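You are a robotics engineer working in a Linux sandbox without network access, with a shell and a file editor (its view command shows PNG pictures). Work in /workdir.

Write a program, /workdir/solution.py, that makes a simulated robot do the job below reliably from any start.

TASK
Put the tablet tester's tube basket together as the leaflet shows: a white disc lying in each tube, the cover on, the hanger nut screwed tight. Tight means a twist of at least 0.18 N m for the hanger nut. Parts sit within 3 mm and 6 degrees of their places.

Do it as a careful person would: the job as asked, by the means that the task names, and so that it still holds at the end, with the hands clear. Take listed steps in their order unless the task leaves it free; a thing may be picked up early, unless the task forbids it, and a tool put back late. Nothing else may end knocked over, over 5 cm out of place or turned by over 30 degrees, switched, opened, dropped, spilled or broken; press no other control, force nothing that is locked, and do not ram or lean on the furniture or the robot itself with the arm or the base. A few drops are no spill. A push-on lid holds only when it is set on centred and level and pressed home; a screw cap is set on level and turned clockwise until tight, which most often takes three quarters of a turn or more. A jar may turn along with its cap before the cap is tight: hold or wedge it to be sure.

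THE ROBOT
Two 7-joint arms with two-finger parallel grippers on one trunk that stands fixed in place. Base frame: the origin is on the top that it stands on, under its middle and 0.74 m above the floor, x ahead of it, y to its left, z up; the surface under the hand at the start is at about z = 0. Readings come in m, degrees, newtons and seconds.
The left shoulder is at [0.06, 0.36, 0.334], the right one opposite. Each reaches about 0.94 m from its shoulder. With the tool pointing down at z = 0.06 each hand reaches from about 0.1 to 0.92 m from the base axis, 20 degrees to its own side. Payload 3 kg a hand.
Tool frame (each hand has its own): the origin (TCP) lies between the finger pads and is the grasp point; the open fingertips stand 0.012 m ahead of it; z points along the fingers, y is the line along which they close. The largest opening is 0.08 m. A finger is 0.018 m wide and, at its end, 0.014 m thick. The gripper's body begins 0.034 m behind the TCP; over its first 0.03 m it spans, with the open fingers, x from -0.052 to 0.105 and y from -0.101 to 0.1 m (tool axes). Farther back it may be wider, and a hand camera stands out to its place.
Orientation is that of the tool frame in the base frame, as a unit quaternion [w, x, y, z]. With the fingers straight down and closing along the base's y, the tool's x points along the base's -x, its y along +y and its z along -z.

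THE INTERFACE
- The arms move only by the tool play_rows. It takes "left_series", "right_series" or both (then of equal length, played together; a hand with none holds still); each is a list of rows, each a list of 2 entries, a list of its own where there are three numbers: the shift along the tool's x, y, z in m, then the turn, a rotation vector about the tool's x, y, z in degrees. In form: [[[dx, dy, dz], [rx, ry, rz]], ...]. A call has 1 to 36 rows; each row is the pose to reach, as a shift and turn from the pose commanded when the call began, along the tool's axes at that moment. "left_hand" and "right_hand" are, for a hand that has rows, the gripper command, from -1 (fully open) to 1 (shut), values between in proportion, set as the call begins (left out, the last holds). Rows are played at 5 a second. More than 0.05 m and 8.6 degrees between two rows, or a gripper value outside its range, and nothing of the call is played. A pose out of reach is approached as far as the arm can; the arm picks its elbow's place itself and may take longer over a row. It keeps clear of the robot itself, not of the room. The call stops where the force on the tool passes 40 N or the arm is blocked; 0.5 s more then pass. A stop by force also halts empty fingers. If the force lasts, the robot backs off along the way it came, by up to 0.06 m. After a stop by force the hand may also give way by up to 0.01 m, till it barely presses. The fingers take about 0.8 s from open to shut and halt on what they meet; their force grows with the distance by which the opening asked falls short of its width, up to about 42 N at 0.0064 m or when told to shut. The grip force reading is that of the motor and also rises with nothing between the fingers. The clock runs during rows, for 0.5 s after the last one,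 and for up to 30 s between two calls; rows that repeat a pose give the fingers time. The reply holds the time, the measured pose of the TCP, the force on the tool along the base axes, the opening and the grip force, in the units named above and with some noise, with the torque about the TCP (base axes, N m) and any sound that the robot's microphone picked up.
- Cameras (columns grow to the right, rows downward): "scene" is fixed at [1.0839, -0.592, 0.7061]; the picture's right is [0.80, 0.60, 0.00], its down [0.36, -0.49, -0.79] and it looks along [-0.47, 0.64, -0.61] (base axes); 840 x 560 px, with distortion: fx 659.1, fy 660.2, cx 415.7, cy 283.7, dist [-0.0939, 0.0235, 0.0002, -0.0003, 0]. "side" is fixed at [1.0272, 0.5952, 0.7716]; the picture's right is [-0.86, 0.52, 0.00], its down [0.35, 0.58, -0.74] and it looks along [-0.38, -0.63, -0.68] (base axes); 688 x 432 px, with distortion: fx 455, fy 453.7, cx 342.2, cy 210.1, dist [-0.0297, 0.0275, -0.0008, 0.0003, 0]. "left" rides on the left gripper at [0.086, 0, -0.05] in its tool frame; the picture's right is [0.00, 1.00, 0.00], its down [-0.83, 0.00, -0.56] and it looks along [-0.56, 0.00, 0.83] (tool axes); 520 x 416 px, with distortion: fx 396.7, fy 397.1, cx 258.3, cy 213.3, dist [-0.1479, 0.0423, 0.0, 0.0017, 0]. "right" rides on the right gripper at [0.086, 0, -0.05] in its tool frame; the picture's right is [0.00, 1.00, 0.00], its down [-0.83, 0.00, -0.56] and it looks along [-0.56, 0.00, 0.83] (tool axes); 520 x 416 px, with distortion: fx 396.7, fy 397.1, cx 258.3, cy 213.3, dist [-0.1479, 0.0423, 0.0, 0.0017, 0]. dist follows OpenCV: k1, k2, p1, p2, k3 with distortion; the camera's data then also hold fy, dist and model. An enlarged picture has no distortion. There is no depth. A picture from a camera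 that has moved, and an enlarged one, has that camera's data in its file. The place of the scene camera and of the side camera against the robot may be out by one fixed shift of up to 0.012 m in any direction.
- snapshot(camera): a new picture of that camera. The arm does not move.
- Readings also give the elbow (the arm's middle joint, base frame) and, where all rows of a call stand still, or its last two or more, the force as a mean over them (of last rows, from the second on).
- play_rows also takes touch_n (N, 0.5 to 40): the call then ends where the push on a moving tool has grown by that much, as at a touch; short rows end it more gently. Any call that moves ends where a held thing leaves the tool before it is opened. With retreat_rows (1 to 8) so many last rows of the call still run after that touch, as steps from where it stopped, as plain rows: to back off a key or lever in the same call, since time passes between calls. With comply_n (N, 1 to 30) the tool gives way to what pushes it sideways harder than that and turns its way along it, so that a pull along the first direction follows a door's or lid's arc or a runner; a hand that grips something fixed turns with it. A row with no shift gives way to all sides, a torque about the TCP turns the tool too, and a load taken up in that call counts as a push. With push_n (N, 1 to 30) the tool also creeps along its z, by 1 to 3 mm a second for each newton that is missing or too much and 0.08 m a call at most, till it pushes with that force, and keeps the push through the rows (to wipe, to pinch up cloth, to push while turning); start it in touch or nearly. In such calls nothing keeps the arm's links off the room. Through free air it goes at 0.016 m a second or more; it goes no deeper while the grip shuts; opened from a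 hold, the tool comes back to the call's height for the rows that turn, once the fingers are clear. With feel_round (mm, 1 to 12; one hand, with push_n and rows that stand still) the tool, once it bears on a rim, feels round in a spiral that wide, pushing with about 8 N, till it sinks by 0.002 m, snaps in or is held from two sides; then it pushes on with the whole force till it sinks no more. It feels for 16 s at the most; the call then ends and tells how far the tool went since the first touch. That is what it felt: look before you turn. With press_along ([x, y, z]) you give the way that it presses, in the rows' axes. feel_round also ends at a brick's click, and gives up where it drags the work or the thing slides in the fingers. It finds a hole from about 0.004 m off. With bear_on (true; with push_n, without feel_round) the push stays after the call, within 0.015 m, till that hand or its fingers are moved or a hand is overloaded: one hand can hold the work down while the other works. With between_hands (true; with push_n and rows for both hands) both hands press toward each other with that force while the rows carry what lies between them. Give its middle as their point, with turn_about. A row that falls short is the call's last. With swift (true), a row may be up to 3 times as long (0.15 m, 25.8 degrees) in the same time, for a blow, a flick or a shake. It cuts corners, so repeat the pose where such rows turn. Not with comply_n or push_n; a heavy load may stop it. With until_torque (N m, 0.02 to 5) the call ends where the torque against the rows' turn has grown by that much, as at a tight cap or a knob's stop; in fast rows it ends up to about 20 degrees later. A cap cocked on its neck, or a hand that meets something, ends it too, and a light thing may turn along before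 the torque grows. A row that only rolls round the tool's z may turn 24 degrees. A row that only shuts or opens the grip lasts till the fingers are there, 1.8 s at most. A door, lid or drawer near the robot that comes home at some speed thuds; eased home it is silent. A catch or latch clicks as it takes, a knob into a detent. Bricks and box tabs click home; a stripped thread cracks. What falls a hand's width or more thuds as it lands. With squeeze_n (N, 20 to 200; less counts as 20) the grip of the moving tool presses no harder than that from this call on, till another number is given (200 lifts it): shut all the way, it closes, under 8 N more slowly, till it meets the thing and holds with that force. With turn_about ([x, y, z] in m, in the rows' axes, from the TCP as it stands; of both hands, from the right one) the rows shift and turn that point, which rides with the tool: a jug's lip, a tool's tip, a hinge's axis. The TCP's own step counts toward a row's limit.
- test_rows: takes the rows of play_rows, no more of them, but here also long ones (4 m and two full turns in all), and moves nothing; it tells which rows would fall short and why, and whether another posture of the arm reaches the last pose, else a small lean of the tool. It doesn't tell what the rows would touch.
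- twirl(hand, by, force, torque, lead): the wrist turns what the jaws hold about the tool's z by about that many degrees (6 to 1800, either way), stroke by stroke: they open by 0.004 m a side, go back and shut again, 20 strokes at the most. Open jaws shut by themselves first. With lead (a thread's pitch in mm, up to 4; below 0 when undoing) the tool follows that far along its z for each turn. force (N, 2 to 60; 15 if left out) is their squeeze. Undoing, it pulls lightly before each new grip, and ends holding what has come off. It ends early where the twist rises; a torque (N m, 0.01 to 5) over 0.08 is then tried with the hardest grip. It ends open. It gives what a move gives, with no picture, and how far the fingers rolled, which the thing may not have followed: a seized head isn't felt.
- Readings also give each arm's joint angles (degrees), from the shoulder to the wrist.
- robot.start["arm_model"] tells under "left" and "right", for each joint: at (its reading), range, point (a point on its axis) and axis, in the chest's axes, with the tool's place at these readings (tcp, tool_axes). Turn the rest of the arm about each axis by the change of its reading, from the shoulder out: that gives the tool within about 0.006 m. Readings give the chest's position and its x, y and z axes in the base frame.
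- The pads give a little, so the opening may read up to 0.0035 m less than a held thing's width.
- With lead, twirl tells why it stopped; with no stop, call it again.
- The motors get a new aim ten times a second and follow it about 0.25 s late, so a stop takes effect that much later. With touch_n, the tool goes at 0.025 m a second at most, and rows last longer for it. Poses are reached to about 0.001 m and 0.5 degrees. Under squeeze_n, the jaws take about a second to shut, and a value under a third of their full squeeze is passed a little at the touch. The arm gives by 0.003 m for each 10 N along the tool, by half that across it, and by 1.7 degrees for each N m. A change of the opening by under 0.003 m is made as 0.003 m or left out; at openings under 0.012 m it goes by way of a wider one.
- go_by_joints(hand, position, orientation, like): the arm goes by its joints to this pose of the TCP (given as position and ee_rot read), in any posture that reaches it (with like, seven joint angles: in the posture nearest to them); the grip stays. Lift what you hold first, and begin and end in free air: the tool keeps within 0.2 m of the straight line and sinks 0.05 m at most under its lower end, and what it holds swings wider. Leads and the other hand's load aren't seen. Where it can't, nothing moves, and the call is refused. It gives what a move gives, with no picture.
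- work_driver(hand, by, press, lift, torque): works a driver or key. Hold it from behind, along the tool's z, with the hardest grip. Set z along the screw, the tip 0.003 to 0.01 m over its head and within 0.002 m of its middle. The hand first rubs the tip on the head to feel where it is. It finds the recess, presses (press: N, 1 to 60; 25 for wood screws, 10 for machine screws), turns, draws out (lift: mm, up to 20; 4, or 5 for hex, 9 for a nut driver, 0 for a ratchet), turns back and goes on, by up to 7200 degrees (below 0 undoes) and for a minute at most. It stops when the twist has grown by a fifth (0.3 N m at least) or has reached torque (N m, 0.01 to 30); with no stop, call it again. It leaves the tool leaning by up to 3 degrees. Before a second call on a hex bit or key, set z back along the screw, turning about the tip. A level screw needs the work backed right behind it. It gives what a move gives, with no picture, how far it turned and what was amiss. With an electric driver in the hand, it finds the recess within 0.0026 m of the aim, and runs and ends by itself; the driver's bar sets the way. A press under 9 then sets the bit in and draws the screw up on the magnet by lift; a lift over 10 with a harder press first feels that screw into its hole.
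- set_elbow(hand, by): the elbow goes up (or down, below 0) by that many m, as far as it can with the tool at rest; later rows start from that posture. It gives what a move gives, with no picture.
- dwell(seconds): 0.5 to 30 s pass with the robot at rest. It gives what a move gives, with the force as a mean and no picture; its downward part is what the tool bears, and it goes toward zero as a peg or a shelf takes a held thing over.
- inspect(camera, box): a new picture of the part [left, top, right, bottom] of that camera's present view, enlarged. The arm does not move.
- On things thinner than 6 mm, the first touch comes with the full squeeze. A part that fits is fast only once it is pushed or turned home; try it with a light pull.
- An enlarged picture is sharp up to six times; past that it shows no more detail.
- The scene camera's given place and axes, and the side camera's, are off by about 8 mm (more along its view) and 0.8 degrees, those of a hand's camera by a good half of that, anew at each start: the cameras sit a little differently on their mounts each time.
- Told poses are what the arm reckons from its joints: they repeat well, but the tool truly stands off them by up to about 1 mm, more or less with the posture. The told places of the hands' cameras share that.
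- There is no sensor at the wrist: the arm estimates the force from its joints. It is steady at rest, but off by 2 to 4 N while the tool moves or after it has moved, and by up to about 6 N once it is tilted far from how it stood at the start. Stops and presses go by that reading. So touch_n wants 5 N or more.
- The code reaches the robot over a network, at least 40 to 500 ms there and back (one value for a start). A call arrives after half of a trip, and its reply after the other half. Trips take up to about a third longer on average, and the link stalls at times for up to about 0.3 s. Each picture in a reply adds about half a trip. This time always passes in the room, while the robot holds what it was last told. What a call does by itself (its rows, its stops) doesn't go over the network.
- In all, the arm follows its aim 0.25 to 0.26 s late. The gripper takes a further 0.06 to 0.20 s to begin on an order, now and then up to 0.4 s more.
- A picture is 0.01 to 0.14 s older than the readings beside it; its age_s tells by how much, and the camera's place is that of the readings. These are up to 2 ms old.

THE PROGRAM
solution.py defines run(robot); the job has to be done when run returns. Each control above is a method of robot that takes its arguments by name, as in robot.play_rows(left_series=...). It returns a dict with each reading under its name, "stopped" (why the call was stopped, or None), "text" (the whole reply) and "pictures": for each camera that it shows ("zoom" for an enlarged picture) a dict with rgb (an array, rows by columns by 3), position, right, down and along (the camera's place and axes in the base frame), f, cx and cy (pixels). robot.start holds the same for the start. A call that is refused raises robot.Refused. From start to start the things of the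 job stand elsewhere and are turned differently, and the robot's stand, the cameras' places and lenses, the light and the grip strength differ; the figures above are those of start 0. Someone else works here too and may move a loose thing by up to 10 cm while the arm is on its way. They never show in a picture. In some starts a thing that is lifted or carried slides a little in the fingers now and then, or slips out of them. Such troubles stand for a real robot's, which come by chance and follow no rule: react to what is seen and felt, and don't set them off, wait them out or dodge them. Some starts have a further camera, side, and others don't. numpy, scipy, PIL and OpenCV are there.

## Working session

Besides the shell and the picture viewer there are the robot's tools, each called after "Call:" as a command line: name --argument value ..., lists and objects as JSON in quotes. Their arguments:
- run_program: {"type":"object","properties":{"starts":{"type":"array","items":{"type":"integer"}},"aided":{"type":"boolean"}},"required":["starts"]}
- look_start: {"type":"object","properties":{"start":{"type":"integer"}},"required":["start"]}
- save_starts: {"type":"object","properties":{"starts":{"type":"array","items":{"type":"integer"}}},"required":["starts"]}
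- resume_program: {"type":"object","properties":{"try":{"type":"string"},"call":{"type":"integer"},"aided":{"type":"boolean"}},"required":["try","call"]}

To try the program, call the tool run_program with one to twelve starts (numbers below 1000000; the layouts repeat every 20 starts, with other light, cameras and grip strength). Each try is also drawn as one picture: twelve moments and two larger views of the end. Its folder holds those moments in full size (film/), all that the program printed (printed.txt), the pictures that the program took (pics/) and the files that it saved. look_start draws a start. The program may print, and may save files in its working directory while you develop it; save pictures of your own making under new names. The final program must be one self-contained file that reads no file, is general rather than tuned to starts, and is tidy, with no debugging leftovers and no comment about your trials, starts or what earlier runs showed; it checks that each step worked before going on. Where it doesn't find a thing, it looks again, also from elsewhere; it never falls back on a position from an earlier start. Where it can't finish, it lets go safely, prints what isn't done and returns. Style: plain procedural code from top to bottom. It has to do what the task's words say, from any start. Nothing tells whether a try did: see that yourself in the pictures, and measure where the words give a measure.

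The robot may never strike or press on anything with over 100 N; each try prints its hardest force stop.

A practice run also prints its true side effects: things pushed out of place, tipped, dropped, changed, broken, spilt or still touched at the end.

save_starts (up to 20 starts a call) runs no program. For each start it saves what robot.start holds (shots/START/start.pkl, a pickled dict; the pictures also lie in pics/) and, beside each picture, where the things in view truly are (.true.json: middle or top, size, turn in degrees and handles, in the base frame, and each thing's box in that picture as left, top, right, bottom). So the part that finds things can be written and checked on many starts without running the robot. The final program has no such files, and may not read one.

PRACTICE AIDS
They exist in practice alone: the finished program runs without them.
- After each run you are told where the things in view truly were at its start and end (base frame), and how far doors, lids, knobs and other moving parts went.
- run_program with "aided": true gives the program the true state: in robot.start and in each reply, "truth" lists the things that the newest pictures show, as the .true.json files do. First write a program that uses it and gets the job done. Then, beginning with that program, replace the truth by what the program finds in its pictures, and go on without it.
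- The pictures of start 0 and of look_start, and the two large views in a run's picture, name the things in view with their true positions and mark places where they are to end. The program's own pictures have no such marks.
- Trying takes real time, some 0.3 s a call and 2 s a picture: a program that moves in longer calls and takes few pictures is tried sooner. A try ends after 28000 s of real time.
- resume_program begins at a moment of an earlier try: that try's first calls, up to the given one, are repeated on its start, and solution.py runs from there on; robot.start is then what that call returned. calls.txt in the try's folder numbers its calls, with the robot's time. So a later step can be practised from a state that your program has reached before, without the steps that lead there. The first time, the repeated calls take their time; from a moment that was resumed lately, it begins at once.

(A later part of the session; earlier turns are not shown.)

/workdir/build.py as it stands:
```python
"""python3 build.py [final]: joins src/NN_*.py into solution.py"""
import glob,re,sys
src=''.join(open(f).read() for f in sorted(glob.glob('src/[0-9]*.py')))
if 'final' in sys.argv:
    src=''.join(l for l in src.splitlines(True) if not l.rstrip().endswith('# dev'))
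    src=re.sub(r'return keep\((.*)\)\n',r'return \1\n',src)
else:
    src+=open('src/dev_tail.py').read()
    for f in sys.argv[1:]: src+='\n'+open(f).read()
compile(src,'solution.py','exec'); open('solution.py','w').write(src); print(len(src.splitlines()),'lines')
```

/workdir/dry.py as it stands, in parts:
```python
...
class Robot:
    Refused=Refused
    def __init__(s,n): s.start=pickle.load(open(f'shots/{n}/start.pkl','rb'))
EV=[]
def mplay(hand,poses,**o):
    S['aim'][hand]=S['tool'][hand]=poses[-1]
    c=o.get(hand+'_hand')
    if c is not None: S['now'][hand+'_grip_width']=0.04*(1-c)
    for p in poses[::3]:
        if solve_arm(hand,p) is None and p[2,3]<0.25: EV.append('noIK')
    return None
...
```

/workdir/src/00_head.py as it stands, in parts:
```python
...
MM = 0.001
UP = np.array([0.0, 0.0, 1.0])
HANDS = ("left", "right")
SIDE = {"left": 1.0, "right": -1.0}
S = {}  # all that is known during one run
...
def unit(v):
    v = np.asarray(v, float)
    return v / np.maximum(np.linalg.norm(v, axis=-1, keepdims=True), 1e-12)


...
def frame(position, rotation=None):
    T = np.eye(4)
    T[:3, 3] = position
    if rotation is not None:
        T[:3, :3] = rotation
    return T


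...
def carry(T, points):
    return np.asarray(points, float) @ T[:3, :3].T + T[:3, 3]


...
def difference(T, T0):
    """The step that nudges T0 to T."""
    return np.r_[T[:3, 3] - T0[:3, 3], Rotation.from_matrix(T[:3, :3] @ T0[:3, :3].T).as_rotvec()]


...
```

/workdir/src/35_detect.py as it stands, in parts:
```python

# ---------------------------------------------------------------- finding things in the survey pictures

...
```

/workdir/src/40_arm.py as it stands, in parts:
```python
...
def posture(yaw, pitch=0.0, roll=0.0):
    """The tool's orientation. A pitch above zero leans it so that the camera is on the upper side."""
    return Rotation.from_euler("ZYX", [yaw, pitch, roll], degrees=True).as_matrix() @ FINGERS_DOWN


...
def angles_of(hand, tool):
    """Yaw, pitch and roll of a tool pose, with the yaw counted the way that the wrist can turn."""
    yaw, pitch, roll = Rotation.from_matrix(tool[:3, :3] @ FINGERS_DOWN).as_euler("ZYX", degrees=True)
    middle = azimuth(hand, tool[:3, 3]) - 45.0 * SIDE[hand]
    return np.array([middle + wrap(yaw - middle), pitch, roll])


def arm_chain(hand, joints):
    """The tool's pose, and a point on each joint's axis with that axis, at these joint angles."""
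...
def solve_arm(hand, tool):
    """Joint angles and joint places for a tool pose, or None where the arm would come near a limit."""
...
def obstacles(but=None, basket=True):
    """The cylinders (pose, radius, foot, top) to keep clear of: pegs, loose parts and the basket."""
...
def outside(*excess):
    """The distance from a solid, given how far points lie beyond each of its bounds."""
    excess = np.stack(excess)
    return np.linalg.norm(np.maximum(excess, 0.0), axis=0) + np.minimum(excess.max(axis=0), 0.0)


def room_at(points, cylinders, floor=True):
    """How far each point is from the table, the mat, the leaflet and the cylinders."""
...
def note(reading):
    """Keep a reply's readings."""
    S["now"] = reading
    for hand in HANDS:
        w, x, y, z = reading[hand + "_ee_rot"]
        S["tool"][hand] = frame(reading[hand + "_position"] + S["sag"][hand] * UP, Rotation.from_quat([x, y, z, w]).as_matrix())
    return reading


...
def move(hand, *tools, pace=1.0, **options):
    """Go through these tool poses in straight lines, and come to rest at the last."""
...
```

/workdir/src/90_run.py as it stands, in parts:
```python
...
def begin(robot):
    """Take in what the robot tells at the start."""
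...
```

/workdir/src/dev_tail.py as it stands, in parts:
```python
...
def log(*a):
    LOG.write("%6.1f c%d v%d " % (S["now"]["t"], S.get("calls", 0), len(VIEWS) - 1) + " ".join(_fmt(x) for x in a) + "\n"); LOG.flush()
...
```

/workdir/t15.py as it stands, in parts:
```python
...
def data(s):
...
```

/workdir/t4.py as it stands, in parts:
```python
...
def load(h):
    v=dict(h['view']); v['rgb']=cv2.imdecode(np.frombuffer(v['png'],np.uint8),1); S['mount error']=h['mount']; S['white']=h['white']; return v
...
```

```bash
cd /workdir && cat > t26.py <<'EOF'
from dv import *
import sys
from scipy.optimize import least_squares
np.set_printoptions(precision=2,suppress=True,linewidth=200)
run=sys.argv[1]
d=pickle.load(open(f'runs/{run}/data.pkl','rb')); S.clear(); S.update(d['state'])
M=pickle.load(open(f'runs/{run}/moves.pkl','rb'))
def follow(hand,q,poses,w,k=0.0,rest=None):
    for tool in poses:
        for it in range(3):
            reached,points,axes=arm_chain(hand,q)
            miss=np.r_[tool[:3,3]-reached[:3,3],0.3*cv2.Rodrigues(tool[:3,:3]@reached[:3,:3].T)[0].ravel()]
            J=np.c_[np.cross(axes,reached[:3,3]-points),0.3*axes].T*w
            P=J.T@np.linalg.inv(J@J.T+1e-5*np.eye(6))
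            step=np.degrees(P@miss)*(0.5 if it==0 else 1)
            if it==0 and rest is not None:
                step=step+(np.eye(7)-P@J)@(k*(rest-q))
            q=q+step*w
    return q
for hand,q0,poses,q1 in M:
    q=follow(hand,q0,poses,np.ones(7))
    print(hand,len(poses),q0.round(),q1.round(),(q-q1).round(1))
EOF
python3 t26.py 042_start0
```

```text
left 35 [  8.  -4.   5. 119.   0.  64.  13.] [   7.    2.    2.  125.   -0.   53. -190.] [ 0.6 -0.1 -0.6  0.1  0.1 -0.2 -0.2]
left 38 [   7.    2.    1.  125.   -0.   53. -190.] [ 10.  -1.   3. 126.   0.  54.  31.] [ 0.8 -0.  -0.7 -0.1 -0.1  0.2  0.1]
left 15 [ 10.  -1.   3. 126.   0.  54.  31.] [ 15.  -5.   8. 129. -12.  73. -33.] [ 0.2  0.1 -0.1 -0.2 -0.2  0.1  0.2]
left 7 [ 15.  -5.   8. 129. -12.  73. -33.] [ 21.  30.  10.  84.  -8. 107.  -3.] [-0.1 -0.1 -0.1  0.   0.3 -0.2  0. ]
left 10 [ 21.  30.  10.  84.  -8. 107.  -3.] [ 22.  14.  18. 104. -17.  80. -33.] [-0.  -0.2 -0.1  0.2  0.  -0.3 -0. ]
left 17 [ 22.  14.  18. 104. -17.  80. -33.] [ 5. 31. -1. 78.  7. 91. 18.] [ 0.2  0.2 -0.2 -0.3 -0.   0.3  0.1]
left 12 [ 5. 31. -1. 78.  7. 91. 18.] [ 26.  10.  11. 110.  -2.  61.  44.] [ 0.3 -0.1 -0.3  0.  -0.1 -0.2 -0.3]
left 29 [ 26.  10.  11. 110.  -2.  61.  44.] [  21.  -12.   10.  143.  -22.   39. -111.] [ 0.4 -0.1 -0.2  0.1 -0.2 -0.   0.3]
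left 7 [  21.  -12.   10.  143.  -22.   39. -111.] [ 18.   6.  11. 117. -26.  56. -84.] [-0.  -0.  -0.  -0.1  0.3  0.1 -0.1]
left 20 [ 18.   6.  11. 117. -26.  56. -84.] [  24.   24.   21.   88.  -10.   89. -184.] [-1.8  0.4  2.3 -0.  -0.8  0.3  0.6]
left 49 [  24.   24.   21.   89.  -10.   89. -184.] [ 39.  14.  -4. 110. -23.  57. 101.] [ 2.9  0.2 -3.1 -0.   1.  -0.1 -0.5]
left 29 [ 39.  14.  -4. 110. -23.  57. 101.] [ 23.  14.  -0. 110. -42.  70. -60.] [-2.3  0.1  2.5 -0.3 -0.6  0.5  0.3]
left 18 [ 23.  14.  -0. 110. -42.  70. -60.] [ 12.  43.  -9.  62.   5. 115.  -2.] [ 0.4 -0.1 -0.7  0.1  0.4  0.1 -0.1]
left 29 [ 12.  43.  -9.  62.   5. 115.  -2.] [  10.   16.   15.  108.  -23.   41. -131.] [ 1.  -0.1 -1.   0.2  0.5 -0.3 -0.5]
right 13 [ -4. -34.  -5. 147.  -3.  67.  -7.] [ 16.  40.   5.  65. -27. 108. -38.] [-0.  -0.2 -0.   0.3 -0.  -0.2  0. ]
right 14 [ 16.  39.   5.  65. -27. 108. -38.] [   6.   -6.   10.  133.    1.   52. -104.] [-0.1  0.1  0.1 -0.2  0.   0.3 -0.1]
right 32 [   6.   -6.   10.  133.    1.   52. -104.] [28. 29.  3. 85. -1. 66. 97.] [-0.2  0.   0.3 -0.1 -0.4  0.1  0.4]
right 43 [28. 29.  3. 85. -1. 66. 97.] [  9.  15.  24. 117. -64.  26. -99.] [-1.8  0.2  1.9 -0.1 -0.6  0.4  0.2]
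right 40 [  9.  15.  24. 116. -64.  26. -99.] [ 27.  17.  10. 102.  -3.  61.  81.] [ 0.8  0.  -0.9 -0.2  0.3  0.3  0.1]
right 31 [ 27.  17.  10. 102.  -3.  61.  81.] [  -1.   13.   20.  109.   -5.   59. -111.] [-0.2  0.   0.2 -0.1 -0.  -0.2  0. ]
right 31 [  -1.   13.   20.  109.   -5.   59. -111.] [ 13.  14.   2. 109.  -0.  57.  61.] [-0.   0.   0.1 -0.  -0.3  0.1  0.2]
right 15 [ 13.  14.   2. 109.  -0.  57.  61.] [ 11.  13.  10. 105.  -6.  82.  -8.] [-0.1 -0.1  0.1  0.1  0.1 -0.3 -0.3]
right 16 [ 11.  13.  10. 105.  -6.  82.  -8.] [ 27.  17.   4. 104. -25.  57.  92.] [-0.1  0.1  0.  -0.1 -0.   0.2 -0. ]
right 12 [ 27.  17.   4. 104. -25.  57.  92.] [ 15.   6.  13. 124.  47.  58.  66.] [-0.1  0.1  0.  -0.   0.1  0.1 -0.1]
right 31 [ 15.   6.  13. 124.  47.  58.  66.] [ -0.   2.   8. 120.  -0.  57. -98.] [ 0.   0.   0.  -0.1 -0.1  0.2  0.2]
right 8 [ -0.   2.   8. 120.  -0.  57. -98.] [  9.  14.  11. 104.  -3.  62. -47.] [-0.1 -0.1  0.   0.1 -0.1 -0.  -0.2]
right 10 [  9.  14.  11. 104.  -3.  62. -47.] [ 17.  11.  10. 114. -41.  76. -52.] [-0.1 -0.2 -0.1  0.2 -0.  -0.3 -0.1]
right 30 [ 17.  11.  10. 114. -41.  76. -52.] [  5.  -9.  -3. 136.  22.  60.  64.] [ 0.5  0.  -0.4 -0.  -0.2  0.1  0.4]
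```

```bash
cd /workdir && sed -n 60,150p src/35_detect.py; python3 - <<'EOF'
import json
t=json.load(open('/workdir/shots/106/pics/000_scene.true.json'))
print(type(t), [x['name'] for x in t] if isinstance(t,list) else t.keys())
EOF
```

```text
def ring_mean(plan, inner, outer):
    """The plan's mean over a ring round each cell; the radii are in mm."""
    steps = np.arange(-int(outer * MM / CELL), int(outer * MM / CELL) + 1) * CELL / MM
    radius = np.hypot(*np.meshgrid(steps, steps))
    kernel = ((radius >= inner) & (radius <= outer)).astype(np.float32)
    return cv2.filter2D(plan, -1, kernel / kernel.sum())


def peaks(score, least, apart, most):
    """The places of the best scores."""
    score, places = cv2.GaussianBlur(score.astype(np.float32), (0, 0), 1.0), []
    while len(places) < most and score.max() > least:
        row, column = np.unravel_index(score.argmax(), score.shape)
        places.append(plan_place(row, column))
        cv2.circle(score, (int(column), int(row)), int(apart / CELL), 0.0, -1)
    return places


def find_mat(views):
    """The mat's pose (at the middle of its top) and half its size, the wooden rim included."""
    green = cv2.morphologyEx((plan_of(views, "green", MAT_TOP) > 0.5).astype(np.uint8), cv2.MORPH_OPEN, np.ones((5, 5)))
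    outlines = cv2.findContours(green, cv2.RETR_EXTERNAL, cv2.CHAIN_APPROX_NONE)[0]
    if not outlines:
        raise Trouble("the mat is not in view")
    box = cv2.boxPoints(cv2.minAreaRect(max(outlines, key=cv2.contourArea)))
    corners = plan_place(box[:, 1], box[:, 0])
    sides = sorted([corners[1] - corners[0], corners[2] - corners[1]], key=norm)
    pose = frame(corners.mean(axis=0) + MAT_TOP * UP, turn(UP, wrap(bearing(sides[1]) - 90, 180)))
    return pose, np.array([norm(sides[0]), norm(sides[1])]) / 2 + 3.0 * MM


def beyond_mat(places):
    """How far outside the mat's edge places lie; below zero on the mat."""
    pose, half = S["mat"]
    return (np.abs(carry(invert(pose), places)[..., :2]) - half).max(axis=-1)


def ground(place):
    return MAT_TOP if beyond_mat(place) < 0 else 0.0


def find_table(views):
    """Which cells of the plan are table top near the mat. The table's far edge runs along the mat's."""
    pose, half = S["mat"]
    xs = half[0] + np.arange(0.012, 0.15, CELL)
    places = carry(pose, np.stack(np.broadcast_arrays(xs[:, None], np.linspace(-0.4, 0.4, 100), 0.0), axis=-1))
    light = np.median(sample(plan_of(views, "light", 0.0), plan_cells(places)), axis=1)
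    edge = xs[2 + np.abs(light[4:] - light[:-4]).argmax()]
    places = plan_place(*np.indices(PLAN_SHAPE))
    return (beyond_mat(places) < 0.16) & (carry(invert(pose), places)[..., 0] < edge) & (np.abs(places[..., 1]) < 0.58)


def find_leaflet(views):
    """The pose of the leaflet's board: at the middle of its lower edge, with x towards the mat."""
    light = plan_of(views, "light", 3 * MM)
    line = np.clip(cv2.GaussianBlur(light, (0, 0), 4.0) - cv2.GaussianBlur(light, (0, 0), 0.8), -0.08, 0.08)
    paper = plan_of(views, "pale", 10 * MM)
    xs, ys = np.arange(0.18, 0.48, CELL), np.arange(-0.4, 0.4, 4 * MM)
    length, best = int(LEAFLET[0] / (4 * MM)), (-1.0, None)
    for yaw in np.arange(-30.0, 30.1, 0.5):
        places = np.stack(np.broadcast_arrays(xs[:, None] - 0.33, ys[None, :], 0.0), axis=-1) @ turn(UP, yaw).T
        places[..., 0] += 0.33
        cells, back = plan_cells(places), plan_cells(places - 15 * MM * heading(yaw))
        front = plan_cells(places + 12 * MM * heading(yaw))
        merit = (5 * sample(line, cells) + sample(paper, back) - sample(paper, front)) * (beyond_mat(places) > 0.02)
        merit = ndimage.uniform_filter1d(merit - 0.25, length, axis=1, mode="constant")
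        if merit.max() > best[0]:
            best = (merit.max(), frame(places[np.unravel_index(merit.argmax(), merit.shape)], turn(UP, yaw)))
    return best[1]


def views_on(views, place, most=4):
    """The views that show a place best."""
    good = [view for view in views if in_picture(view, project(view, place)[0], 15)
            and not behind_fingers(view, place[None])[0]]
    return sorted(good, key=lambda view: angle_between(camera_of(view)[:3, 2], place - camera_of(view)[:3, 3]))[:most]


def middle_of(kind, pose):
    return carry(pose, [0.0, 0.0, 7 * MM if kind == "nut" else MODELS[kind]["height"] / 2])


def resting(kind, place, axis=UP, height=None):
    """The pose of a part whose middle is over the place, standing or lying on what is there."""
    back = middle_of(kind, np.eye(4))[2]
    if height is None:
        height = ground(place) + (back if axis[2] > 0.5 else MODELS[kind]["radius"])
    return frame(np.r_[place[:2], height] - back * axis, swing(UP, axis))


<class 'dict'> dict_keys(['time_s', 'things'])
```

```bash
cd /workdir && cat > t27.py <<'EOF'
# orthographic pictures of the plane z=0 round the right table edge
from dv import *
import sys
out=[]
for n in [int(a) for a in sys.argv[1:]]:
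    d=pickle.load(open(f'shots/{n}/start.pkl','rb'))
    best=None
    for cam in ('scene','side'):
        if cam not in d['pictures']: continue
        p=d['pictures'][cam]
        xs=np.arange(-0.2,0.9,0.004); ys=np.arange(-0.2,-1.0,-0.004)
        P=np.stack(np.broadcast_arrays(xs[::-1,None],ys[None,:],0.0),-1)
        L=(P-p['position'])@np.array([p['right'],p['down'],p['along']]).T
        x,y=L[...,0]/L[...,2],L[...,1]/L[...,2]; k=p.get('dist',[0]*5); r2=x*x+y*y; f=1+k[0]*r2+k[1]*r2*r2
        u,v=(p['f']*x*f+p['cx']).astype(np.float32),(p.get('fy',p['f'])*y*f+p['cy']).astype(np.float32)
        im=cv2.remap(p['rgb'][...,::-1].copy(),u,v,1)
        score=(im.sum(-1)>0).mean()+p['position'][1]*0.3
        if best is None or score>best[0]: best=(score,im)
    im=best[1]
    for y in (-0.5,-0.6,-0.7): c=int((-0.2-y)/0.004); im[::3,c]=(0,255,255)
    for x in (0,0.2,0.4,0.6): r=int((0.9-x)/0.004); im[r,::3]=(0,255,255)
    cv2.putText(im,str(n),(3,14),0,0.5,(0,0,255),2); out.append(im)
while len(out)%8: out.append(out[0]*0)
cv2.imwrite('v/a.png',np.vstack([np.hstack(out[i:i+8]) for i in range(0,len(out),8)]))
EOF
python3 t27.py 41 102 106 112 47 70 71 77 89 104 0 1 2 3 4 5 6 7 8 9 10 11 12 13 14 15 16 17 18 19
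```

```text
(no output)
```

View /workdir/v/a.png

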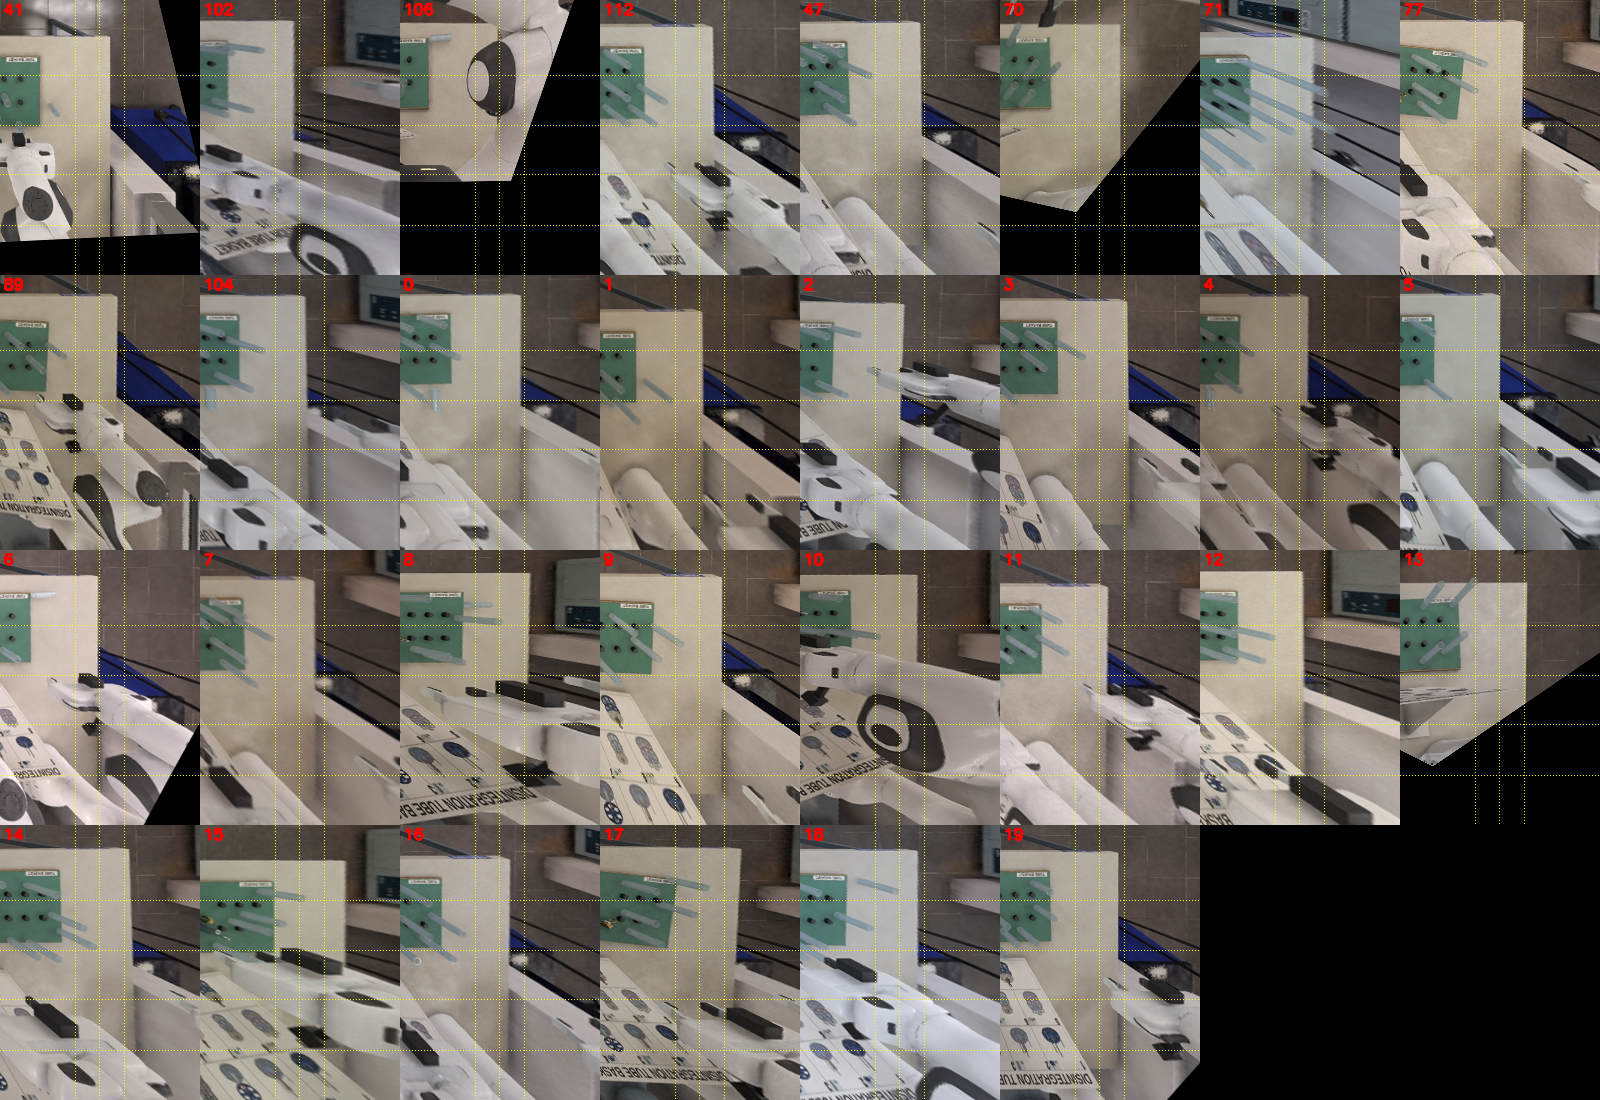

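```bash
cd /workdir && cat > t28.py <<'EOF'
from dv import *
import glob,re
np.set_printoptions(precision=0,suppress=True,linewidth=200)
def spheres(h,q,side):
    tool,p,a=arm_chain(h,q)
    f=a[4]*np.sign(a[4]@(p[4]-p[3]))
    out=[(p[3]+s*a[3],0.06) for s in (-0.05,0.05)]
    out+=[(p[4]-s*f+side*o*a[5],r) for s,o,r in ((0.36,0,.06),(0.30,0,.06),(0.24,0,.06),(0.18,.04,.055),(.12,.075,.045),(.06,.08,.045),(0,.075,.058),(0,0,.058))]
    out+=[(carry(tool,-z*UP),0.05) for z in (0.16,0.207,0.24)]
    return np.array([o[0] for o in out]),np.array([o[1] for o in out])
res=[]
for p in sorted(glob.glob('runs/0[234]*/data.pkl')):
    if p[5:8] not in ('025','033','035','036','038','040'): continue
    d=pickle.load(open(p,'rb')); S.clear(); S.update(d['state'])
    if 'leaflet' not in S: continue
    ev=[int(re.search(r' c(\d+)',l).group(1)) for l in open(p[:-8]+'log.txt') if 'leant' in l]
    for v in d['views']:
        h=v['hand']; q=np.array(v['read'][h+'_joint angles'])
        r=[]
        for side in (1,-1):
            c,rad=spheres(h,q,side); x=room_at(c,[])-rad; r+=[x.min()*1e3,x.argmin()]
        e=any(abs(v['call']-c)<=1 for c in ev)
        if e or min(r[0],r[2])<8: res.append((p[5:-9],v['call'],h,e,np.array(r),angles_of(h,v['tool'])))
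for r in res:
    if not(r[0]=='040_start106' and r[1]>440): print(*r)
EOF
python3 t28.py | head -90
```

```text
025_start41 766 right True [354.   0. 354.   0.] [ 0. 34.  0.]
025_start44 143 left False [ 49.   9. -19.   8.] [-150.    9.    5.]
025_start47 89 left True [129.   9.  99.   8.] [-120.    0.   -0.]
025_start47 91 left True [ 13.   9. -20.   8.] [-179.   10.   -0.]
025_start49 262 left False [62.  9.  7.  8.] [-45.  -0.   0.]
025_start49 284 right False [-9.  8. 44.  9.] [195.  -0.  -0.]
025_start52 77 right False [ 2.  8. 38. 10.] [180.  20.   0.]
033_start64 135 left False [ 60.   9. -11.   8.] [-150.    8.    5.]
033_start66 545 right False [ 8.  8. 76.  9.] [29.  0. -0.]
033_start67 105 left False [55. 10.  5.  8.] [-179.   10.    0.]
033_start69 278 right False [-5.  8. 54.  9.] [195.  -0.  -0.]
035_start70 127 right True [78.  8. 91.  9.] [60.  0.  0.]
035_start70 129 right True [-31.   8.  38.  10.] [160.  30.  -0.]
035_start71 419 right True [153.   8. 163.   9.] [80. -0.  0.]
035_start71 421 right True [-86.   7. -18.   9.] [130.  45.   0.]
035_start72 78 right False [ 2.  8. 38. 10.] [180.  20.   0.]
035_start74 499 left False [  6.   9. -16.   8.] [-195.   10.   -3.]
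035_start75 199 right False [52.  9.  4.  8.] [20. -9. -0.]
035_start77 137 right False [-3.  8. 35. 10.] [174.  20.   0.]
035_start77 295 right True [43.  1. 43.  1.] [168.  38.   0.]
036_start84 132 left False [65.  9. -6.  8.] [-150.    9.    5.]
036_start87 92 left False [55. 10. -1.  8.] [-179.   10.    0.]
036_start89 290 right False [-6.  8. 51.  9.] [195.   0.   0.]
036_start89 433 left True [-7.  0. -7.  0.] [-20.  44.   0.]
038_start92 362 right False [ 1.  8. 37. 10.] [180.  20.  -0.]
038_start97 114 right False [-4.  8. 35. 10.] [175.  20.  -0.]
040_start104 116 left True [ 49.   9. -18.   8.] [-150.    9.    5.]
040_start107 119 left False [54. 10. -5.  8.] [-179.   10.    0.]
040_start110 108 right False [-1.  8. 50.  9.] [-40.  -8.   0.]
040_start112 76 right True [110.   8. 150.   9.] [80.  0.  0.]
040_start112 78 right True [-19.   8.  50.   9.] [180.  20.  -0.]
```

```bash
cd /workdir && cat > src/exp_dev.py <<'EOF'
def _run(robot):
    begin(robot)
    def swivel(h):
        pts = arm_chain(h, np.array(S["now"][h + "_joint angles"]))[1]
        s, e, w = pts[0], pts[3], pts[4]
        a = unit(w - s); up = unit(UP - a * a[2]); o = np.cross(up, a) * SIDE[h]
        return np.degrees(np.arctan2((e - s) @ o, (e - s) @ up))
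    hand = "left"
    move("right", frame([0.48, -0.42, 0.36], posture(0.0)))
    def show(what, T1, t1):
        log(what, "swivel %.1f elbow z %.1f t %.1f" % (swivel(hand), S["now"][hand + "_elbow"][2] * 1e3, S["now"]["t"] - t1), difference(S["tool"][hand], T1) * [1e3, 1e3, 1e3, 57.3, 57.3, 57.3], np.round(S["now"][hand + "_joint angles"]).astype(int))
    for place, yaw, pitch in (([0.6, 0.1, 0.2], -40, 0), ([0.55, 0.3, 0.22], -100, 35), ([0.5, 0.35, 0.3], 0, 0)):
        move(hand, frame([*place[:2], 0.3], posture(yaw, pitch)), frame(place, posture(yaw, pitch)))
        T1 = S["aim"][hand]
        show("at", T1, S["now"]["t"])
        for by in (-0.01, 0.3, -0.03, 0.3, -0.08, 0.3, 0.3, -0.03, 0.01, 0.01, 0.01, 0.005, 0.002, -0.02, None):
            t1 = S["now"]["t"]
            try:
                if by is None:
                    q = Rotation.from_matrix(T1[:3, :3]).as_quat()
                    note(robot.go_by_joints(hand=hand, position=T1[:3, 3].tolist(), orientation=q[[3, 0, 1, 2]].tolist(), like=solve_arm(hand, T1)[0].tolist()))
                else:
                    note(robot.set_elbow(hand=hand, by=by))
                show(by, T1, t1)
            except robot.Refused as e:
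                log(by, "refused", str(e)[:200])
EOF
python3 build.py src/exp_dev.py
```

```text
2296 lines
```

Call:
run_program --starts '[0]'

```text
start 0: the program ran to its end; ended at 91 s after 49 calls; force stops 0; side effects: none; picture: runs/043_start0/film.png
truly, at the start (base frame, m): basket base middle [0.566, -0.021, 0.063], turned 91.0 degrees; basket spacer middle [0.582, -0.109, 0.027], turned -110.0 degrees; basket guide plate middle [0.716, 0.104, 0.019], turned -139.0 degrees; basket tube middle [0.396, -0.332, 0.012], turned -89.0 degrees; basket disc middle [0.635, 0.369, 0.01], turned 1.0 degrees; basket tube middle [0.639, -0.19, 0.048], turned -39.0 degrees; basket disc middle [0.704, -0.039, 0.014], turned -147.0 degrees; basket tube middle [0.457, -0.206, 0.048], turned 75.0 degrees; basket disc middle [0.651, 0.288, 0.014], turned -35.0 degrees; basket tube middle [0.607, -0.322, 0.048], turned 50.0 degrees; basket disc middle [0.563, 0.208, 0.014], turned 15.0 degrees; basket tube middle [0.721, -0.273, 0.048], turned 7.0 degrees; basket disc middle [0.71, 0.226, 0.014], turned 56.0 degrees; basket tube middle [0.708, -0.155, 0.048], turned 109.0 degrees; basket disc middle [0.464, 0.247, 0.014], turned -143.0 degrees; basket cover middle [0.524, 0.1, 0.016], turned 86.0 degrees
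truly, at the end (base frame, m): basket base middle [0.566, -0.021, 0.063], turned 91.0 degrees; basket spacer middle [0.582, -0.109, 0.027], turned -110.0 degrees; basket guide plate middle [0.716, 0.104, 0.019], turned -139.0 degrees; basket tube middle [0.396, -0.332, 0.012], turned -89.0 degrees; basket disc middle [0.635, 0.369, 0.01], turned 1.0 degrees; basket tube middle [0.639, -0.19, 0.048], turned -39.0 degrees; basket disc middle [0.704, -0.039, 0.014], turned -147.0 degrees; basket tube middle [0.457, -0.206, 0.048], turned 75.0 degrees; basket disc middle [0.651, 0.288, 0.014], turned -35.0 degrees; basket tube middle [0.607, -0.322, 0.048], turned 50.0 degrees; basket disc middle [0.563, 0.208, 0.014], turned 15.0 degrees; basket tube middle [0.721, -0.273, 0.048], turned 7.0 degrees; basket disc middle [0.71, 0.226, 0.014], turned 56.0 degrees; basket tube middle [0.708, -0.155, 0.048], turned 109.0 degrees; basket disc middle [0.464, 0.247, 0.014], turned -143.0 degrees; basket cover middle [0.524, 0.1, 0.016], turned 86.0 degrees
```

```bash
cd /workdir && d=$(ls -d runs/*_start0 | tail -1); cut -c8-200 $d/log.txt | sed 's/v-1//' | grep -v "out of reach" | head -70
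```

```text
c2  at swivel 3.5 elbow z 608.8 t 0.0 [-0.39 0.13 0.00 0.05 0.14 0.15] [15 18 11 115 -5 47 -11]
c3  -0.01 swivel 11.7 elbow z 604.1 t 1.6 [-0.39 0.23 0.20 0.05 0.14 0.15] [-6 21 34 115 -16 48 -4]
c4  0.30 swivel 6.1 elbow z 608.2 t 1.4 [-0.39 0.13 0.30 -0.06 0.18 0.15] [7 19 19 115 -8 47 -9]
c5  -0.03 swivel 25.0 elbow z 584.0 t 1.8 [-0.29 0.53 0.30 -0.10 0.07 0.15] [-26 30 56 114 -32 53 7]
c6  0.30 swivel 5.7 elbow z 608.0 t 1.8 [0.11 0.03 0.30 -0.03 -0.08 0.15] [8 19 18 115 -8 47 -9]
c7  -0.08 swivel 44.8 elbow z 533.9 t 2.3 [0.01 0.33 0.30 0.04 -0.22 0.15] [-38 47 73 112 -51 63 18]
c8  0.30 swivel 5.8 elbow z 609.1 t 2.2 [-0.09 0.13 0.40 -0.03 -0.08 0.15] [8 19 18 115 -8 47 -9]
c9  0.30 swivel 5.8 elbow z 607.9 t 1.1 [0.01 -0.07 -0.10 0.01 0.03 0.15] [8 19 18 115 -8 47 -9]
c10  -0.03 swivel 25.0 elbow z 584.0 t 1.8 [0.11 0.23 0.10 0.04 -0.22 0.15] [-26 30 56 114 -32 53 7]
c11  0.01 swivel 21.3 elbow z 591.1 t 1.2 [0.01 0.23 -0.20 0.01 0.03 0.15] [-22 27 51 114 -28 51 4]
c12  0.01 swivel 17.2 elbow z 597.0 t 1.2 [-0.09 -0.07 0.10 0.01 0.03 0.15] [-16 24 45 115 -22 50 1]
c13  0.01 swivel 12.8 elbow z 603.0 t 1.2 [0.01 0.03 -0.10 0.01 0.03 0.15] [-9 22 36 115 -17 48 -3]
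c14  0.01 swivel 12.8 elbow z 603.0 t 1.1 [0.01 0.13 -0.10 0.01 0.03 0.15] [-9 22 36 115 -17 48 -3]
c15  0.00 swivel 12.8 elbow z 603.0 t 1.0 [0.01 0.13 -0.10 0.01 0.03 0.15] [-9 22 36 115 -17 48 -3]
c16  -0.02 swivel 22.4 elbow z 589.0 t 1.5 [0.21 0.33 0.00 0.08 -0.11 0.15] [-24 28 53 114 -29 52 5]
c17  None swivel 0.3 elbow z 610.0 t 2.5 [0.21 0.13 0.10 0.08 -0.11 -0.07] [25 18 1 115 -1 47 -14]
c18  at swivel -0.1 elbow z 644.1 t 0.0 [0.19 -0.13 -0.06 -0.03 0.08 0.11] [18 4 -2 133 -43 56 -54]
c19  -0.01 swivel 9.9 elbow z 639.0 t 2.5 [0.19 0.17 0.04 -0.04 -0.07 0.06] [-50 10 68 132 -52 63 -49]
c20  0.30 swivel -0.2 elbow z 644.1 t 2.6 [0.19 -0.03 0.04 -0.03 0.08 0.11] [20 4 -3 133 -43 56 -54]
c21  -0.03 swivel 27.0 elbow z 613.2 t 2.9 [0.19 0.27 -0.16 -0.20 -0.06 0.06] [-62 26 84 131 -64 75 -42]
c22  0.30 swivel 10.6 elbow z 639.0 t 1.4 [0.09 -0.43 -0.16 -0.03 0.08 0.11] [-51 11 70 132 -52 63 -48]
c23  -0.08 swivel 44.6 elbow z 564.0 t 1.8 [0.19 0.37 -0.26 -0.14 -0.01 0.17] [-63 43 90 130 -74 89 -38]
c24  0.30 swivel 10.4 elbow z 639.1 t 1.8 [0.09 0.37 -0.37 -0.03 0.08 0.11] [-51 11 69 132 -52 63 -49]
c25  0.30 swivel -0.2 elbow z 644.0 t 2.5 [0.09 -0.23 -0.26 -0.11 0.06 -0.07] [20 4 -4 133 -43 56 -54]
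c26  -0.03 swivel 26.9 elbow z 612.9 t 3.0 [0.09 0.67 -0.06 -0.11 0.01 0.08] [-62 26 84 131 -64 75 -42]
c27  0.01 swivel 24.2 elbow z 618.0 t 1.1 [0.09 -0.13 -0.37 -0.11 0.01 0.08] [-61 24 82 131 -62 73 -43]
c28  0.01 swivel 20.5 elbow z 625.0 t 1.1 [0.19 0.07 -0.26 -0.04 -0.07 0.06] [-60 20 80 131 -59 70 -44]
c29  0.01 swivel 14.7 elbow z 634.3 t 1.2 [0.19 0.07 -0.26 -0.11 0.01 0.08] [-56 15 75 132 -55 66 -47]
c30  0.01 swivel 14.7 elbow z 634.3 t 1.0 [0.19 0.17 -0.26 -0.11 0.01 0.08] [-56 15 75 132 -55 66 -47]
c31  0.00 swivel 14.7 elbow z 634.3 t 1.1 [0.19 0.17 -0.26 -0.11 0.01 0.08] [-56 15 75 132 -55 66 -47]
c32  -0.02 swivel 26.8 elbow z 613.0 t 1.3 [0.19 0.37 -0.37 -0.04 -0.07 0.06] [-62 26 83 131 -64 75 -42]
c33  None swivel 0.2 elbow z 644.2 t 3.4 [-0.01 -0.03 -0.06 0.03 -0.16 0.04] [14 4 2 133 -43 56 -54]
c34  at swivel 1.8 elbow z 660.2 t 0.0 [0.13 -0.06 0.13 -0.07 0.07 -0.22] [7 -16 -6 141 -2 55 2]
c35  -0.01 swivel 11.5 elbow z 655.2 t 1.6 [0.13 0.04 0.13 -0.07 -0.04 -0.22] [35 -19 -33 141 -12 56 11]
c36  0.30 swivel 3.4 elbow z 660.1 t 1.6 [-0.07 -0.06 -0.07 -0.07 0.07 -0.22] [12 -16 -11 141 -4 55 4]
c37  -0.03 swivel 27.1 elbow z 632.2 t 2.0 [-0.07 0.14 -0.17 -0.07 -0.04 -0.22] [61 -30 -56 140 -28 61 23]
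c38  0.30 swivel 9.4 elbow z 657.1 t 1.8 [-0.07 0.14 -0.27 -0.19 -0.04 -0.22] [30 -18 -28 141 -10 56 9]
c39  -0.08 swivel 47.8 elbow z 572.8 t 2.1 [-0.07 0.44 0.03 -0.07 -0.04 -0.22] [76 -47 -67 138 -45 72 36]
c40  0.30 swivel 8.1 elbow z 658.0 t 2.1 [0.03 0.24 0.03 -0.19 0.07 -0.11] [26 -18 -24 141 -9 56 8]
c41  0.30 swivel 8.2 elbow z 657.8 t 1.1 [0.03 0.24 0.33 -0.07 -0.04 -0.22] [27 -18 -24 141 -9 56 8]
c42  -0.03 swivel 26.9 elbow z 631.9 t 1.8 [0.03 0.14 0.13 -0.07 -0.04 -0.11] [61 -30 -56 140 -28 61 23]
c43  0.01 swivel 23.1 elbow z 638.9 t 1.2 [-0.17 -0.26 -0.07 -0.07 -0.04 -0.22] [56 -27 -52 140 -24 59 20]
c44  0.01 swivel 18.6 elbow z 647.1 t 1.2 [-0.07 -0.06 -0.07 -0.07 -0.04 -0.22] [49 -24 -46 141 -20 58 16]
c45  0.01 swivel 13.4 elbow z 653.0 t 1.3 [-0.17 -0.16 -0.07 -0.07 0.07 -0.22] [40 -20 -37 141 -14 56 12]
c46  0.01 swivel 13.4 elbow z 653.0 t 1.1 [-0.17 -0.16 0.03 -0.07 -0.04 -0.22] [40 -20 -37 141 -14 56 12]
c47  0.00 swivel 13.4 elbow z 653.0 t 1.0 [-0.17 -0.16 -0.07 -0.07 -0.04 -0.22] [40 -20 -37 141 -14 56 12]
c48  -0.02 swivel 24.7 elbow z 636.1 t 1.5 [-0.27 -0.56 -0.07 -0.07 -0.04 -0.22] [58 -28 -54 140 -26 60 21]
c49  None swivel 0.0 elbow z 661.0 t 2.8 [-0.07 -0.16 0.03 0.04 0.19 -0.11] [1 -16 0 141 0 55 1]
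c49  cpu 0.11
```

```bash
cd /workdir && sed -n 40,100p dry.py; grep -n "def find_furniture" -A14 src/35_detect.py; grep -n "travel(\|arm_fits(\|solve_arm(" src/[0-9]*.py | cut -c1-170; nproc; cat vis.py | head -20
```

```text
    S['basket']=frame(b,turn(UP,rng.uniform(0,360)))
    for kind in ['plate','cover','nut','spacer']+['tube']*6+['disc']*6:
        for tries in range(2000):
            lo,hi={'plate':(0,.25),'cover':(0,.36),'nut':(-.15,.1),'spacer':(-.12,.12),'tube':(-.4,.05),'disc':(-.02,.38)}[kind]
            place=carry(mat,[rng.uniform(-.15,.15),rng.uniform(lo,hi),0])
            if kind in('nut','spacer') and from_basket(place)>0.145: continue
            lying=rng.random()<{'nut':.8,'tube':.1,'disc':.06}.get(kind,0)
            if beyond_mat(place)>-MODELS[kind]['radius']*0.6 and beyond_mat(place)<MODELS[kind]['radius']*1.1:
                ps=resting_poses(kind,place)
                if (kind=='disc' and .0065>beyond_mat(place)>.0045) or (kind in('plate','cover') and .008>beyond_mat(place)>0): pose=ps[-1]
                else: continue
            else: pose=resting(kind,place,heading(rng.uniform(0,360)) if lying else UP)
            pose=pose@frame([0,0,0],turn(UP,rng.uniform(0,360)))
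            if lying and kind in('tube','nut') and len({ground(p) for p in carry(pose,part_points(kind))})>1: continue
            if ok(kind,pose,0.018): S['parts'].append(dict(kind=kind,pose=pose,support=.9)); break
def sketch(seed):
    im=np.full((400,600,3),235,np.uint8); c=S['basket'][:3,3]
    P=lambda p:np.round(np.stack([300-(p[...,1]-c[1])*1e3*.75,200-(p[...,0]-0.56)*1e3*.75],-1)).astype(np.int32)
    mat,h=S['mat']; cv2.fillConvexPoly(im,P(carry(mat,[[a*h[0],b*h[1],0] for a,b in((1,1),(1,-1),(-1,-1),(-1,1))])),(150,200,150))
    cv2.polylines(im,[P(carry(S['leaflet'],[[0,.21,0],[0,-.21,0],[-.12,-.21,0],[-.12,.21,0]]))],True,(0,0,0),2)
    cv2.circle(im,tuple(P(c)),35,(200,50,0),-1)
    for r in carry(S['basket'],RODS): cv2.circle(im,tuple(P(r)),3,(255,255,255),-1)
    for p in S['pegs']: cv2.circle(im,tuple(P(p)),7,(0,0,0),-1)
    for p in S['parts']:
        cv2.fillConvexPoly(im,cv2.convexHull(P(carry(p['pose'],part_points(p['kind'])))),dict(nut=(0,170,220),tube=(255,200,100),disc=(255,255,255),plate=(255,0,0)).get(p['kind'],(120,120,120)))
        if tilt_of(p['pose'])>4: cv2.putText(im,'%d'%tilt_of(p['pose']),tuple(P(p['pose'][:3,3])),0,.4,(0,0,255),1)
    cv2.putText(im,'%d @%d'%(seed,len(S['fitted'])),(5,20),0,.7,(0,0,255),2); return im
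def one(seed):
    del EV[:]; rng=np.random.default_rng(seed); n=seed if seed<20 else list(F)[seed%len(F)]; f=copy.deepcopy(F[n])
    begin(Robot(n)); S['now']=dict(S['now']); S.update(surveys=1,mat=f['mat'],leaflet=f['leaflet'],table=f['table'],basket=f['basket'],parts=f['parts'],pegs=f['pegs'])
    if seed>=20: random_layout(rng,f)
    else:
        for p in S['parts']:
            p['support']=.9
            if tilt_of(p['pose'])<4: p['pose']=level(p['pose'],MAT_TOP*(p['pose'][2,3]>0.0045))
            if p['pose'][2,2]<-0.2: p['pose']=other_end_up(p['kind'],p['pose'])
    t0=time.time(); G['MAX_MISHAPS']=1
    with contextlib.redirect_stdout(io.StringIO()): work()
    if len(S['fitted'])<16: cv2.imwrite('v/dry%d.png'%seed,sketch(seed)); pickle.dump({k:v for k,v in S.items() if k not in('robot','whole view')},open('v/dry%d.pkl'%seed,'wb'))
    left=[(p['kind'],(middle_of(p['kind'],p['pose'])*1e3).round().astype(int).tolist(),round(tilt_of(p['pose'])),'d',round(1e3*from_basket(middle_of(p['kind'],p['pose'])))) for p in S['parts'] if len(S['fitted'])<16 and p['kind']==STEPS[len(S['fitted'])][0]]
    return '%d %s %.0fs %s %s'%(seed,'ok' if len(S['fitted'])==16 else 'FAIL@%d'%len(S['fitted']),time.time()-t0,' '.join(dict.fromkeys(EV)) if len(EV)>9 else ' '.join(EV),left or '')
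if __name__=='__main__':
    from multiprocessing import Pool
    seeds=[s for a in sys.argv[1:] for s in (list(F) if a=='real' else range(*map(int,a.split('-'))) if '-' in a else [int(a)])]
    with Pool(2) as P:
        for r in P.imap(one,seeds,1): print(r[:220],flush=True)
328:def find_furniture(views):
329-    S["mat"] = find_mat(views)
330-    S["table"], S["leaflet"], S["label"] = find_table(views), find_leaflet(views), find_label(views)
331-
332-
333-def open_table():
334-    """The cells of the plan where a part may lie."""
335-    behind = carry(invert(S["leaflet"]), plan_place(*np.indices(PLAN_SHAPE)))
336-    leaflet = (behind[..., 0] < 5 * MM) & (np.abs(behind[..., 1]) < LEAFLET[0] / 2 + 0.01 - 0.4 * behind[..., 0])
337-    return S["table"] & ~leaflet
338-
339-
340-def find_loose(views, counts):
341-    """The loose parts, so many of each kind at most, and the mat's pegs, which are as large as discs but black."""
342-    free = open_table() & (footprint("base", S["basket"], 3 * MM) == 0)
src/40_arm.py:39:def solve_arm(hand, tool):
src/40_arm.py:137:def arm_fits(hand, tool):
src/40_arm.py:139:    solved = solve_arm(hand, tool)
src/40_arm.py:245:                and all(arm_fits(hand, pose) for pose in across[::-2])):
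src/40_arm.py:254:        travel(hand, frame([0.40, 0.60 * SIDE[hand], 0.32], posture(0.0)), alone=False)
src/40_arm.py:257:def travel(hand, end, alone=True, **options):
src/50_look.py:37:    return (min(hand_room(tool, opening_of(hand), obstacles())) > 0.02 and arm_fits(hand, tool)
src/50_look.py:57:        travel(hand, tool)
src/50_look.py:70:            travel(hand, tool, **({} if S["held"][hand] else {hand + "_hand": -1.0}))
src/50_look.py:84:            travel(hand, tool)
src/60_handle.py:82:            reached = arm_fits(hand, tool) and arm_fits(hand, hover) and arm_fits(hand, lifted(hand, hover, TRAVEL + 0.07))
src/60_handle.py:205:            if (room_at(points, cylinders, floor=False).min() > 12 * MM and all(arm_fits(hand, way) for way in ways)
src/60_handle.py:239:    travel(hand, backed(tool, back), **{hand + "_hand": 1.0 - opening / 0.04})
src/60_handle.py:354:    travel(hand, shifted(tool, 0.02 * UP))
src/70_build.py:86:        rise = lowest_rise(hand, seat, spin, cylinders) if all(arm_fits(hand, tool) for tool in tools) else None
src/70_build.py:131:    travel(hand, over(S["basket"] @ seat_of(kind, number), heights[0]))
src/70_build.py:158:        if arm_fits(hand, tool):
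src/70_build.py:159:            travel(hand, tool)
src/70_build.py:223:            if min(hand_room(tool, opening, cylinders)) > 0 and arm_fits(hand, tool):
src/70_build.py:229:    travel(hand, shifted(tool, 0.02 * UP), **{hand + "_hand": 1.0 - opening / 0.04})
src/70_build.py:284:        if hand_room(tool, 0.04, obstacles(basket=False))[1] > 5 * MM and arm_fits(hand, tool):
src/70_build.py:354:    travel(hand, over_nut(nut, yaws[0], 0.04), **{hand + "_hand": 1.0 - (GRIPS["nut"][0] + 14 * MM) / 0.04})
2
import pickle,cv2,numpy as np,glob
from mont import mont
G={}
def lib(*names):
    src=''.join(open(f).read() for f in sorted(glob.glob('src/[0-9]*.py')) if not names or f[4:6] in names)
    exec(compile(src,'lib','exec'),G); return G
from dat import *
from scipy.spatial.transform import Rotation
def views_of(s,run='004'):
    d=load(s,run); S=G['S']; S['mount error']={h:np.eye(4) for h in ('left','right')}; V=[]
    for v in d['views']:
        q=v['read']['ee_rot']; T=G['frame'](v['read']['position'],Rotation.from_quat(q[1:]+q[:1]).as_matrix())
        w=G['make_view'](v['hand'],v,T,0.08); w['tag']=v['tag']; V.append(w)
    S['white']={}
    for h in ('left','right'):
        px=np.concatenate([w['rgb'][:300].reshape(-1,3) for w in V if w['hand']==h and w['tag']=='survey']).astype(float)
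        l=px.sum(1); S['white'][h]=np.median(px[l>np.percentile(l,70)],axis=0)
    return V,d['truth']
def draw(model,pose,view,scale=2,img=None,col=(0,0,255),screens=()):
    im=cv2.resize(view['rgb'][...,::-1].copy(),None,fx=scale,fy=scale,interpolation=cv2.INTER_CUBIC) if img is None else img
```

```bash
cd /workdir && python3 - <<'EOF'
s=open('dry.py').read()
s=s.replace('''def mplay(hand,poses,**o):
''','''Q={}; WORST={}
def follow1(hand,q,tool):
    for it in range(2):
        reached,points,axes=arm_chain(hand,q)
        miss=np.r_[tool[:3,3]-reached[:3,3],0.3*cv2.Rodrigues(tool[:3,:3]@reached[:3,:3].T)[0].ravel()]
        J=np.c_[np.cross(axes,reached[:3,3]-points),0.3*axes].T
        q=q+np.degrees(J.T@np.linalg.solve(J@J.T+1e-5*np.eye(6),miss))
    return q
def swivel(h,pts):
    s,e,w=pts[0],pts[3],pts[4]
    a=unit(w-s); up=unit(UP-a*a[2]); out=np.cross(up,a)*SIDE[h]
    return np.degrees(np.arctan2((e-s)@out,(e-s)@up))
BALLS=np.array([(360,0,60),(300,0,60),(240,0,60),(180,40,55),(120,75,45),(60,80,45),(0,75,58),(0,0,58)])*MM
def track(hand,q):
    Q[hand]=q; tool,p,a=arm_chain(hand,q)
    S['now'][hand+'_joint angles']=q; S['now'][hand+'_elbow']=p[3]
    c=np.r_[p[4]+SIDE[hand]*(BALLS[:,:1]*a[4]-BALLS[:,1:2]*a[5]),[p[3]+.05*a[3],p[3]-.05*a[3]],carry(tool,[[0,.08,-.07],[0,-.08,-.07],[.096,0,-.067],[0,0,-.2]])]; r=np.r_[BALLS[:,2],.06,.06,.03,.03,.015,.05]
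    wall=S['mat'][0][1,3]-S['mat'][1][1]-0.255
    vals=dict(leaf=(room_at(c[:10],obstacles())-r[:10]).min()*1e3,wall=(outside(c[:,0]-.38,c[:,1]-wall)-r).min()*1e3,swivel=-abs(swivel(hand,p)),q3=-abs(q[2]),
      limit=np.minimum(q-[-164,-99,-164,6,-164,-33,-209],[164,99,164,174,164,179,119]-q).min())
    for k,v in vals.items(): WORST[k]=min(WORST.get(k,1e9),v)
def mset_elbow(hand,by):
    WORST['sets']=WORST.get('sets',0)+1
    q=Q[hand]
    for _ in range(200):
        reached,points,axes=arm_chain(hand,q); s0=swivel(hand,points)
        if abs(s0)<8: break
        n=np.linalg.svd(np.c_[np.cross(axes,reached[:3,3]-points),0.3*axes].T)[2][-1]*2
        q=min((follow1(hand,q+k*n,S['tool'][hand]) for k in (1,-1)),key=lambda q:abs(swivel(hand,arm_chain(hand,q)[1])))
        track(hand,q)
    return dict(S['now'],stopped=None)
Robot.set_elbow=staticmethod(mset_elbow)
def mplay(hand,poses,**o):
    for p in poses: track(hand,follow1(hand,Q[hand],p))
''')
s=s.replace("""    t0=time.time();""","""    WORST.clear(); G['note']=lambda r:r
    for h in HANDS: Q[h]=np.array(S['now'][h+'_joint angles'])
    if 'wall_of' in G: S['wall']=G['wall_of']()
    t0=time.time();""")
s=s.replace("del EV[:]; rng","G['note']=NOTE; del EV[:]; rng").replace("EV=[]\n","EV=[]; NOTE=note\n")
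s=s.replace("return '%d %s %.0fs %s %s'%(seed,","return '%d %s %s %.0fs %s %s'%(seed,' '.join('%s=%d'%kv for kv in sorted(WORST.items())),")
open('dry.py','w').write(s)
EOF
time python3 dry.py 0-20
```

```text
Still running in the background as job /tmp/bash_jobs.1000/23ecf3dabbae (pid 11199).
```

```bash
cd /workdir && cat /tmp/bash_jobs.1000/23ecf3dabbae/stdout; echo $OMP_NUM_THREADS; ps aux | grep dry.py | head
```

```text
agent    11227  0.0  0.0   4320  2700 ?        S    07:40   0:00 grep dry.py
```

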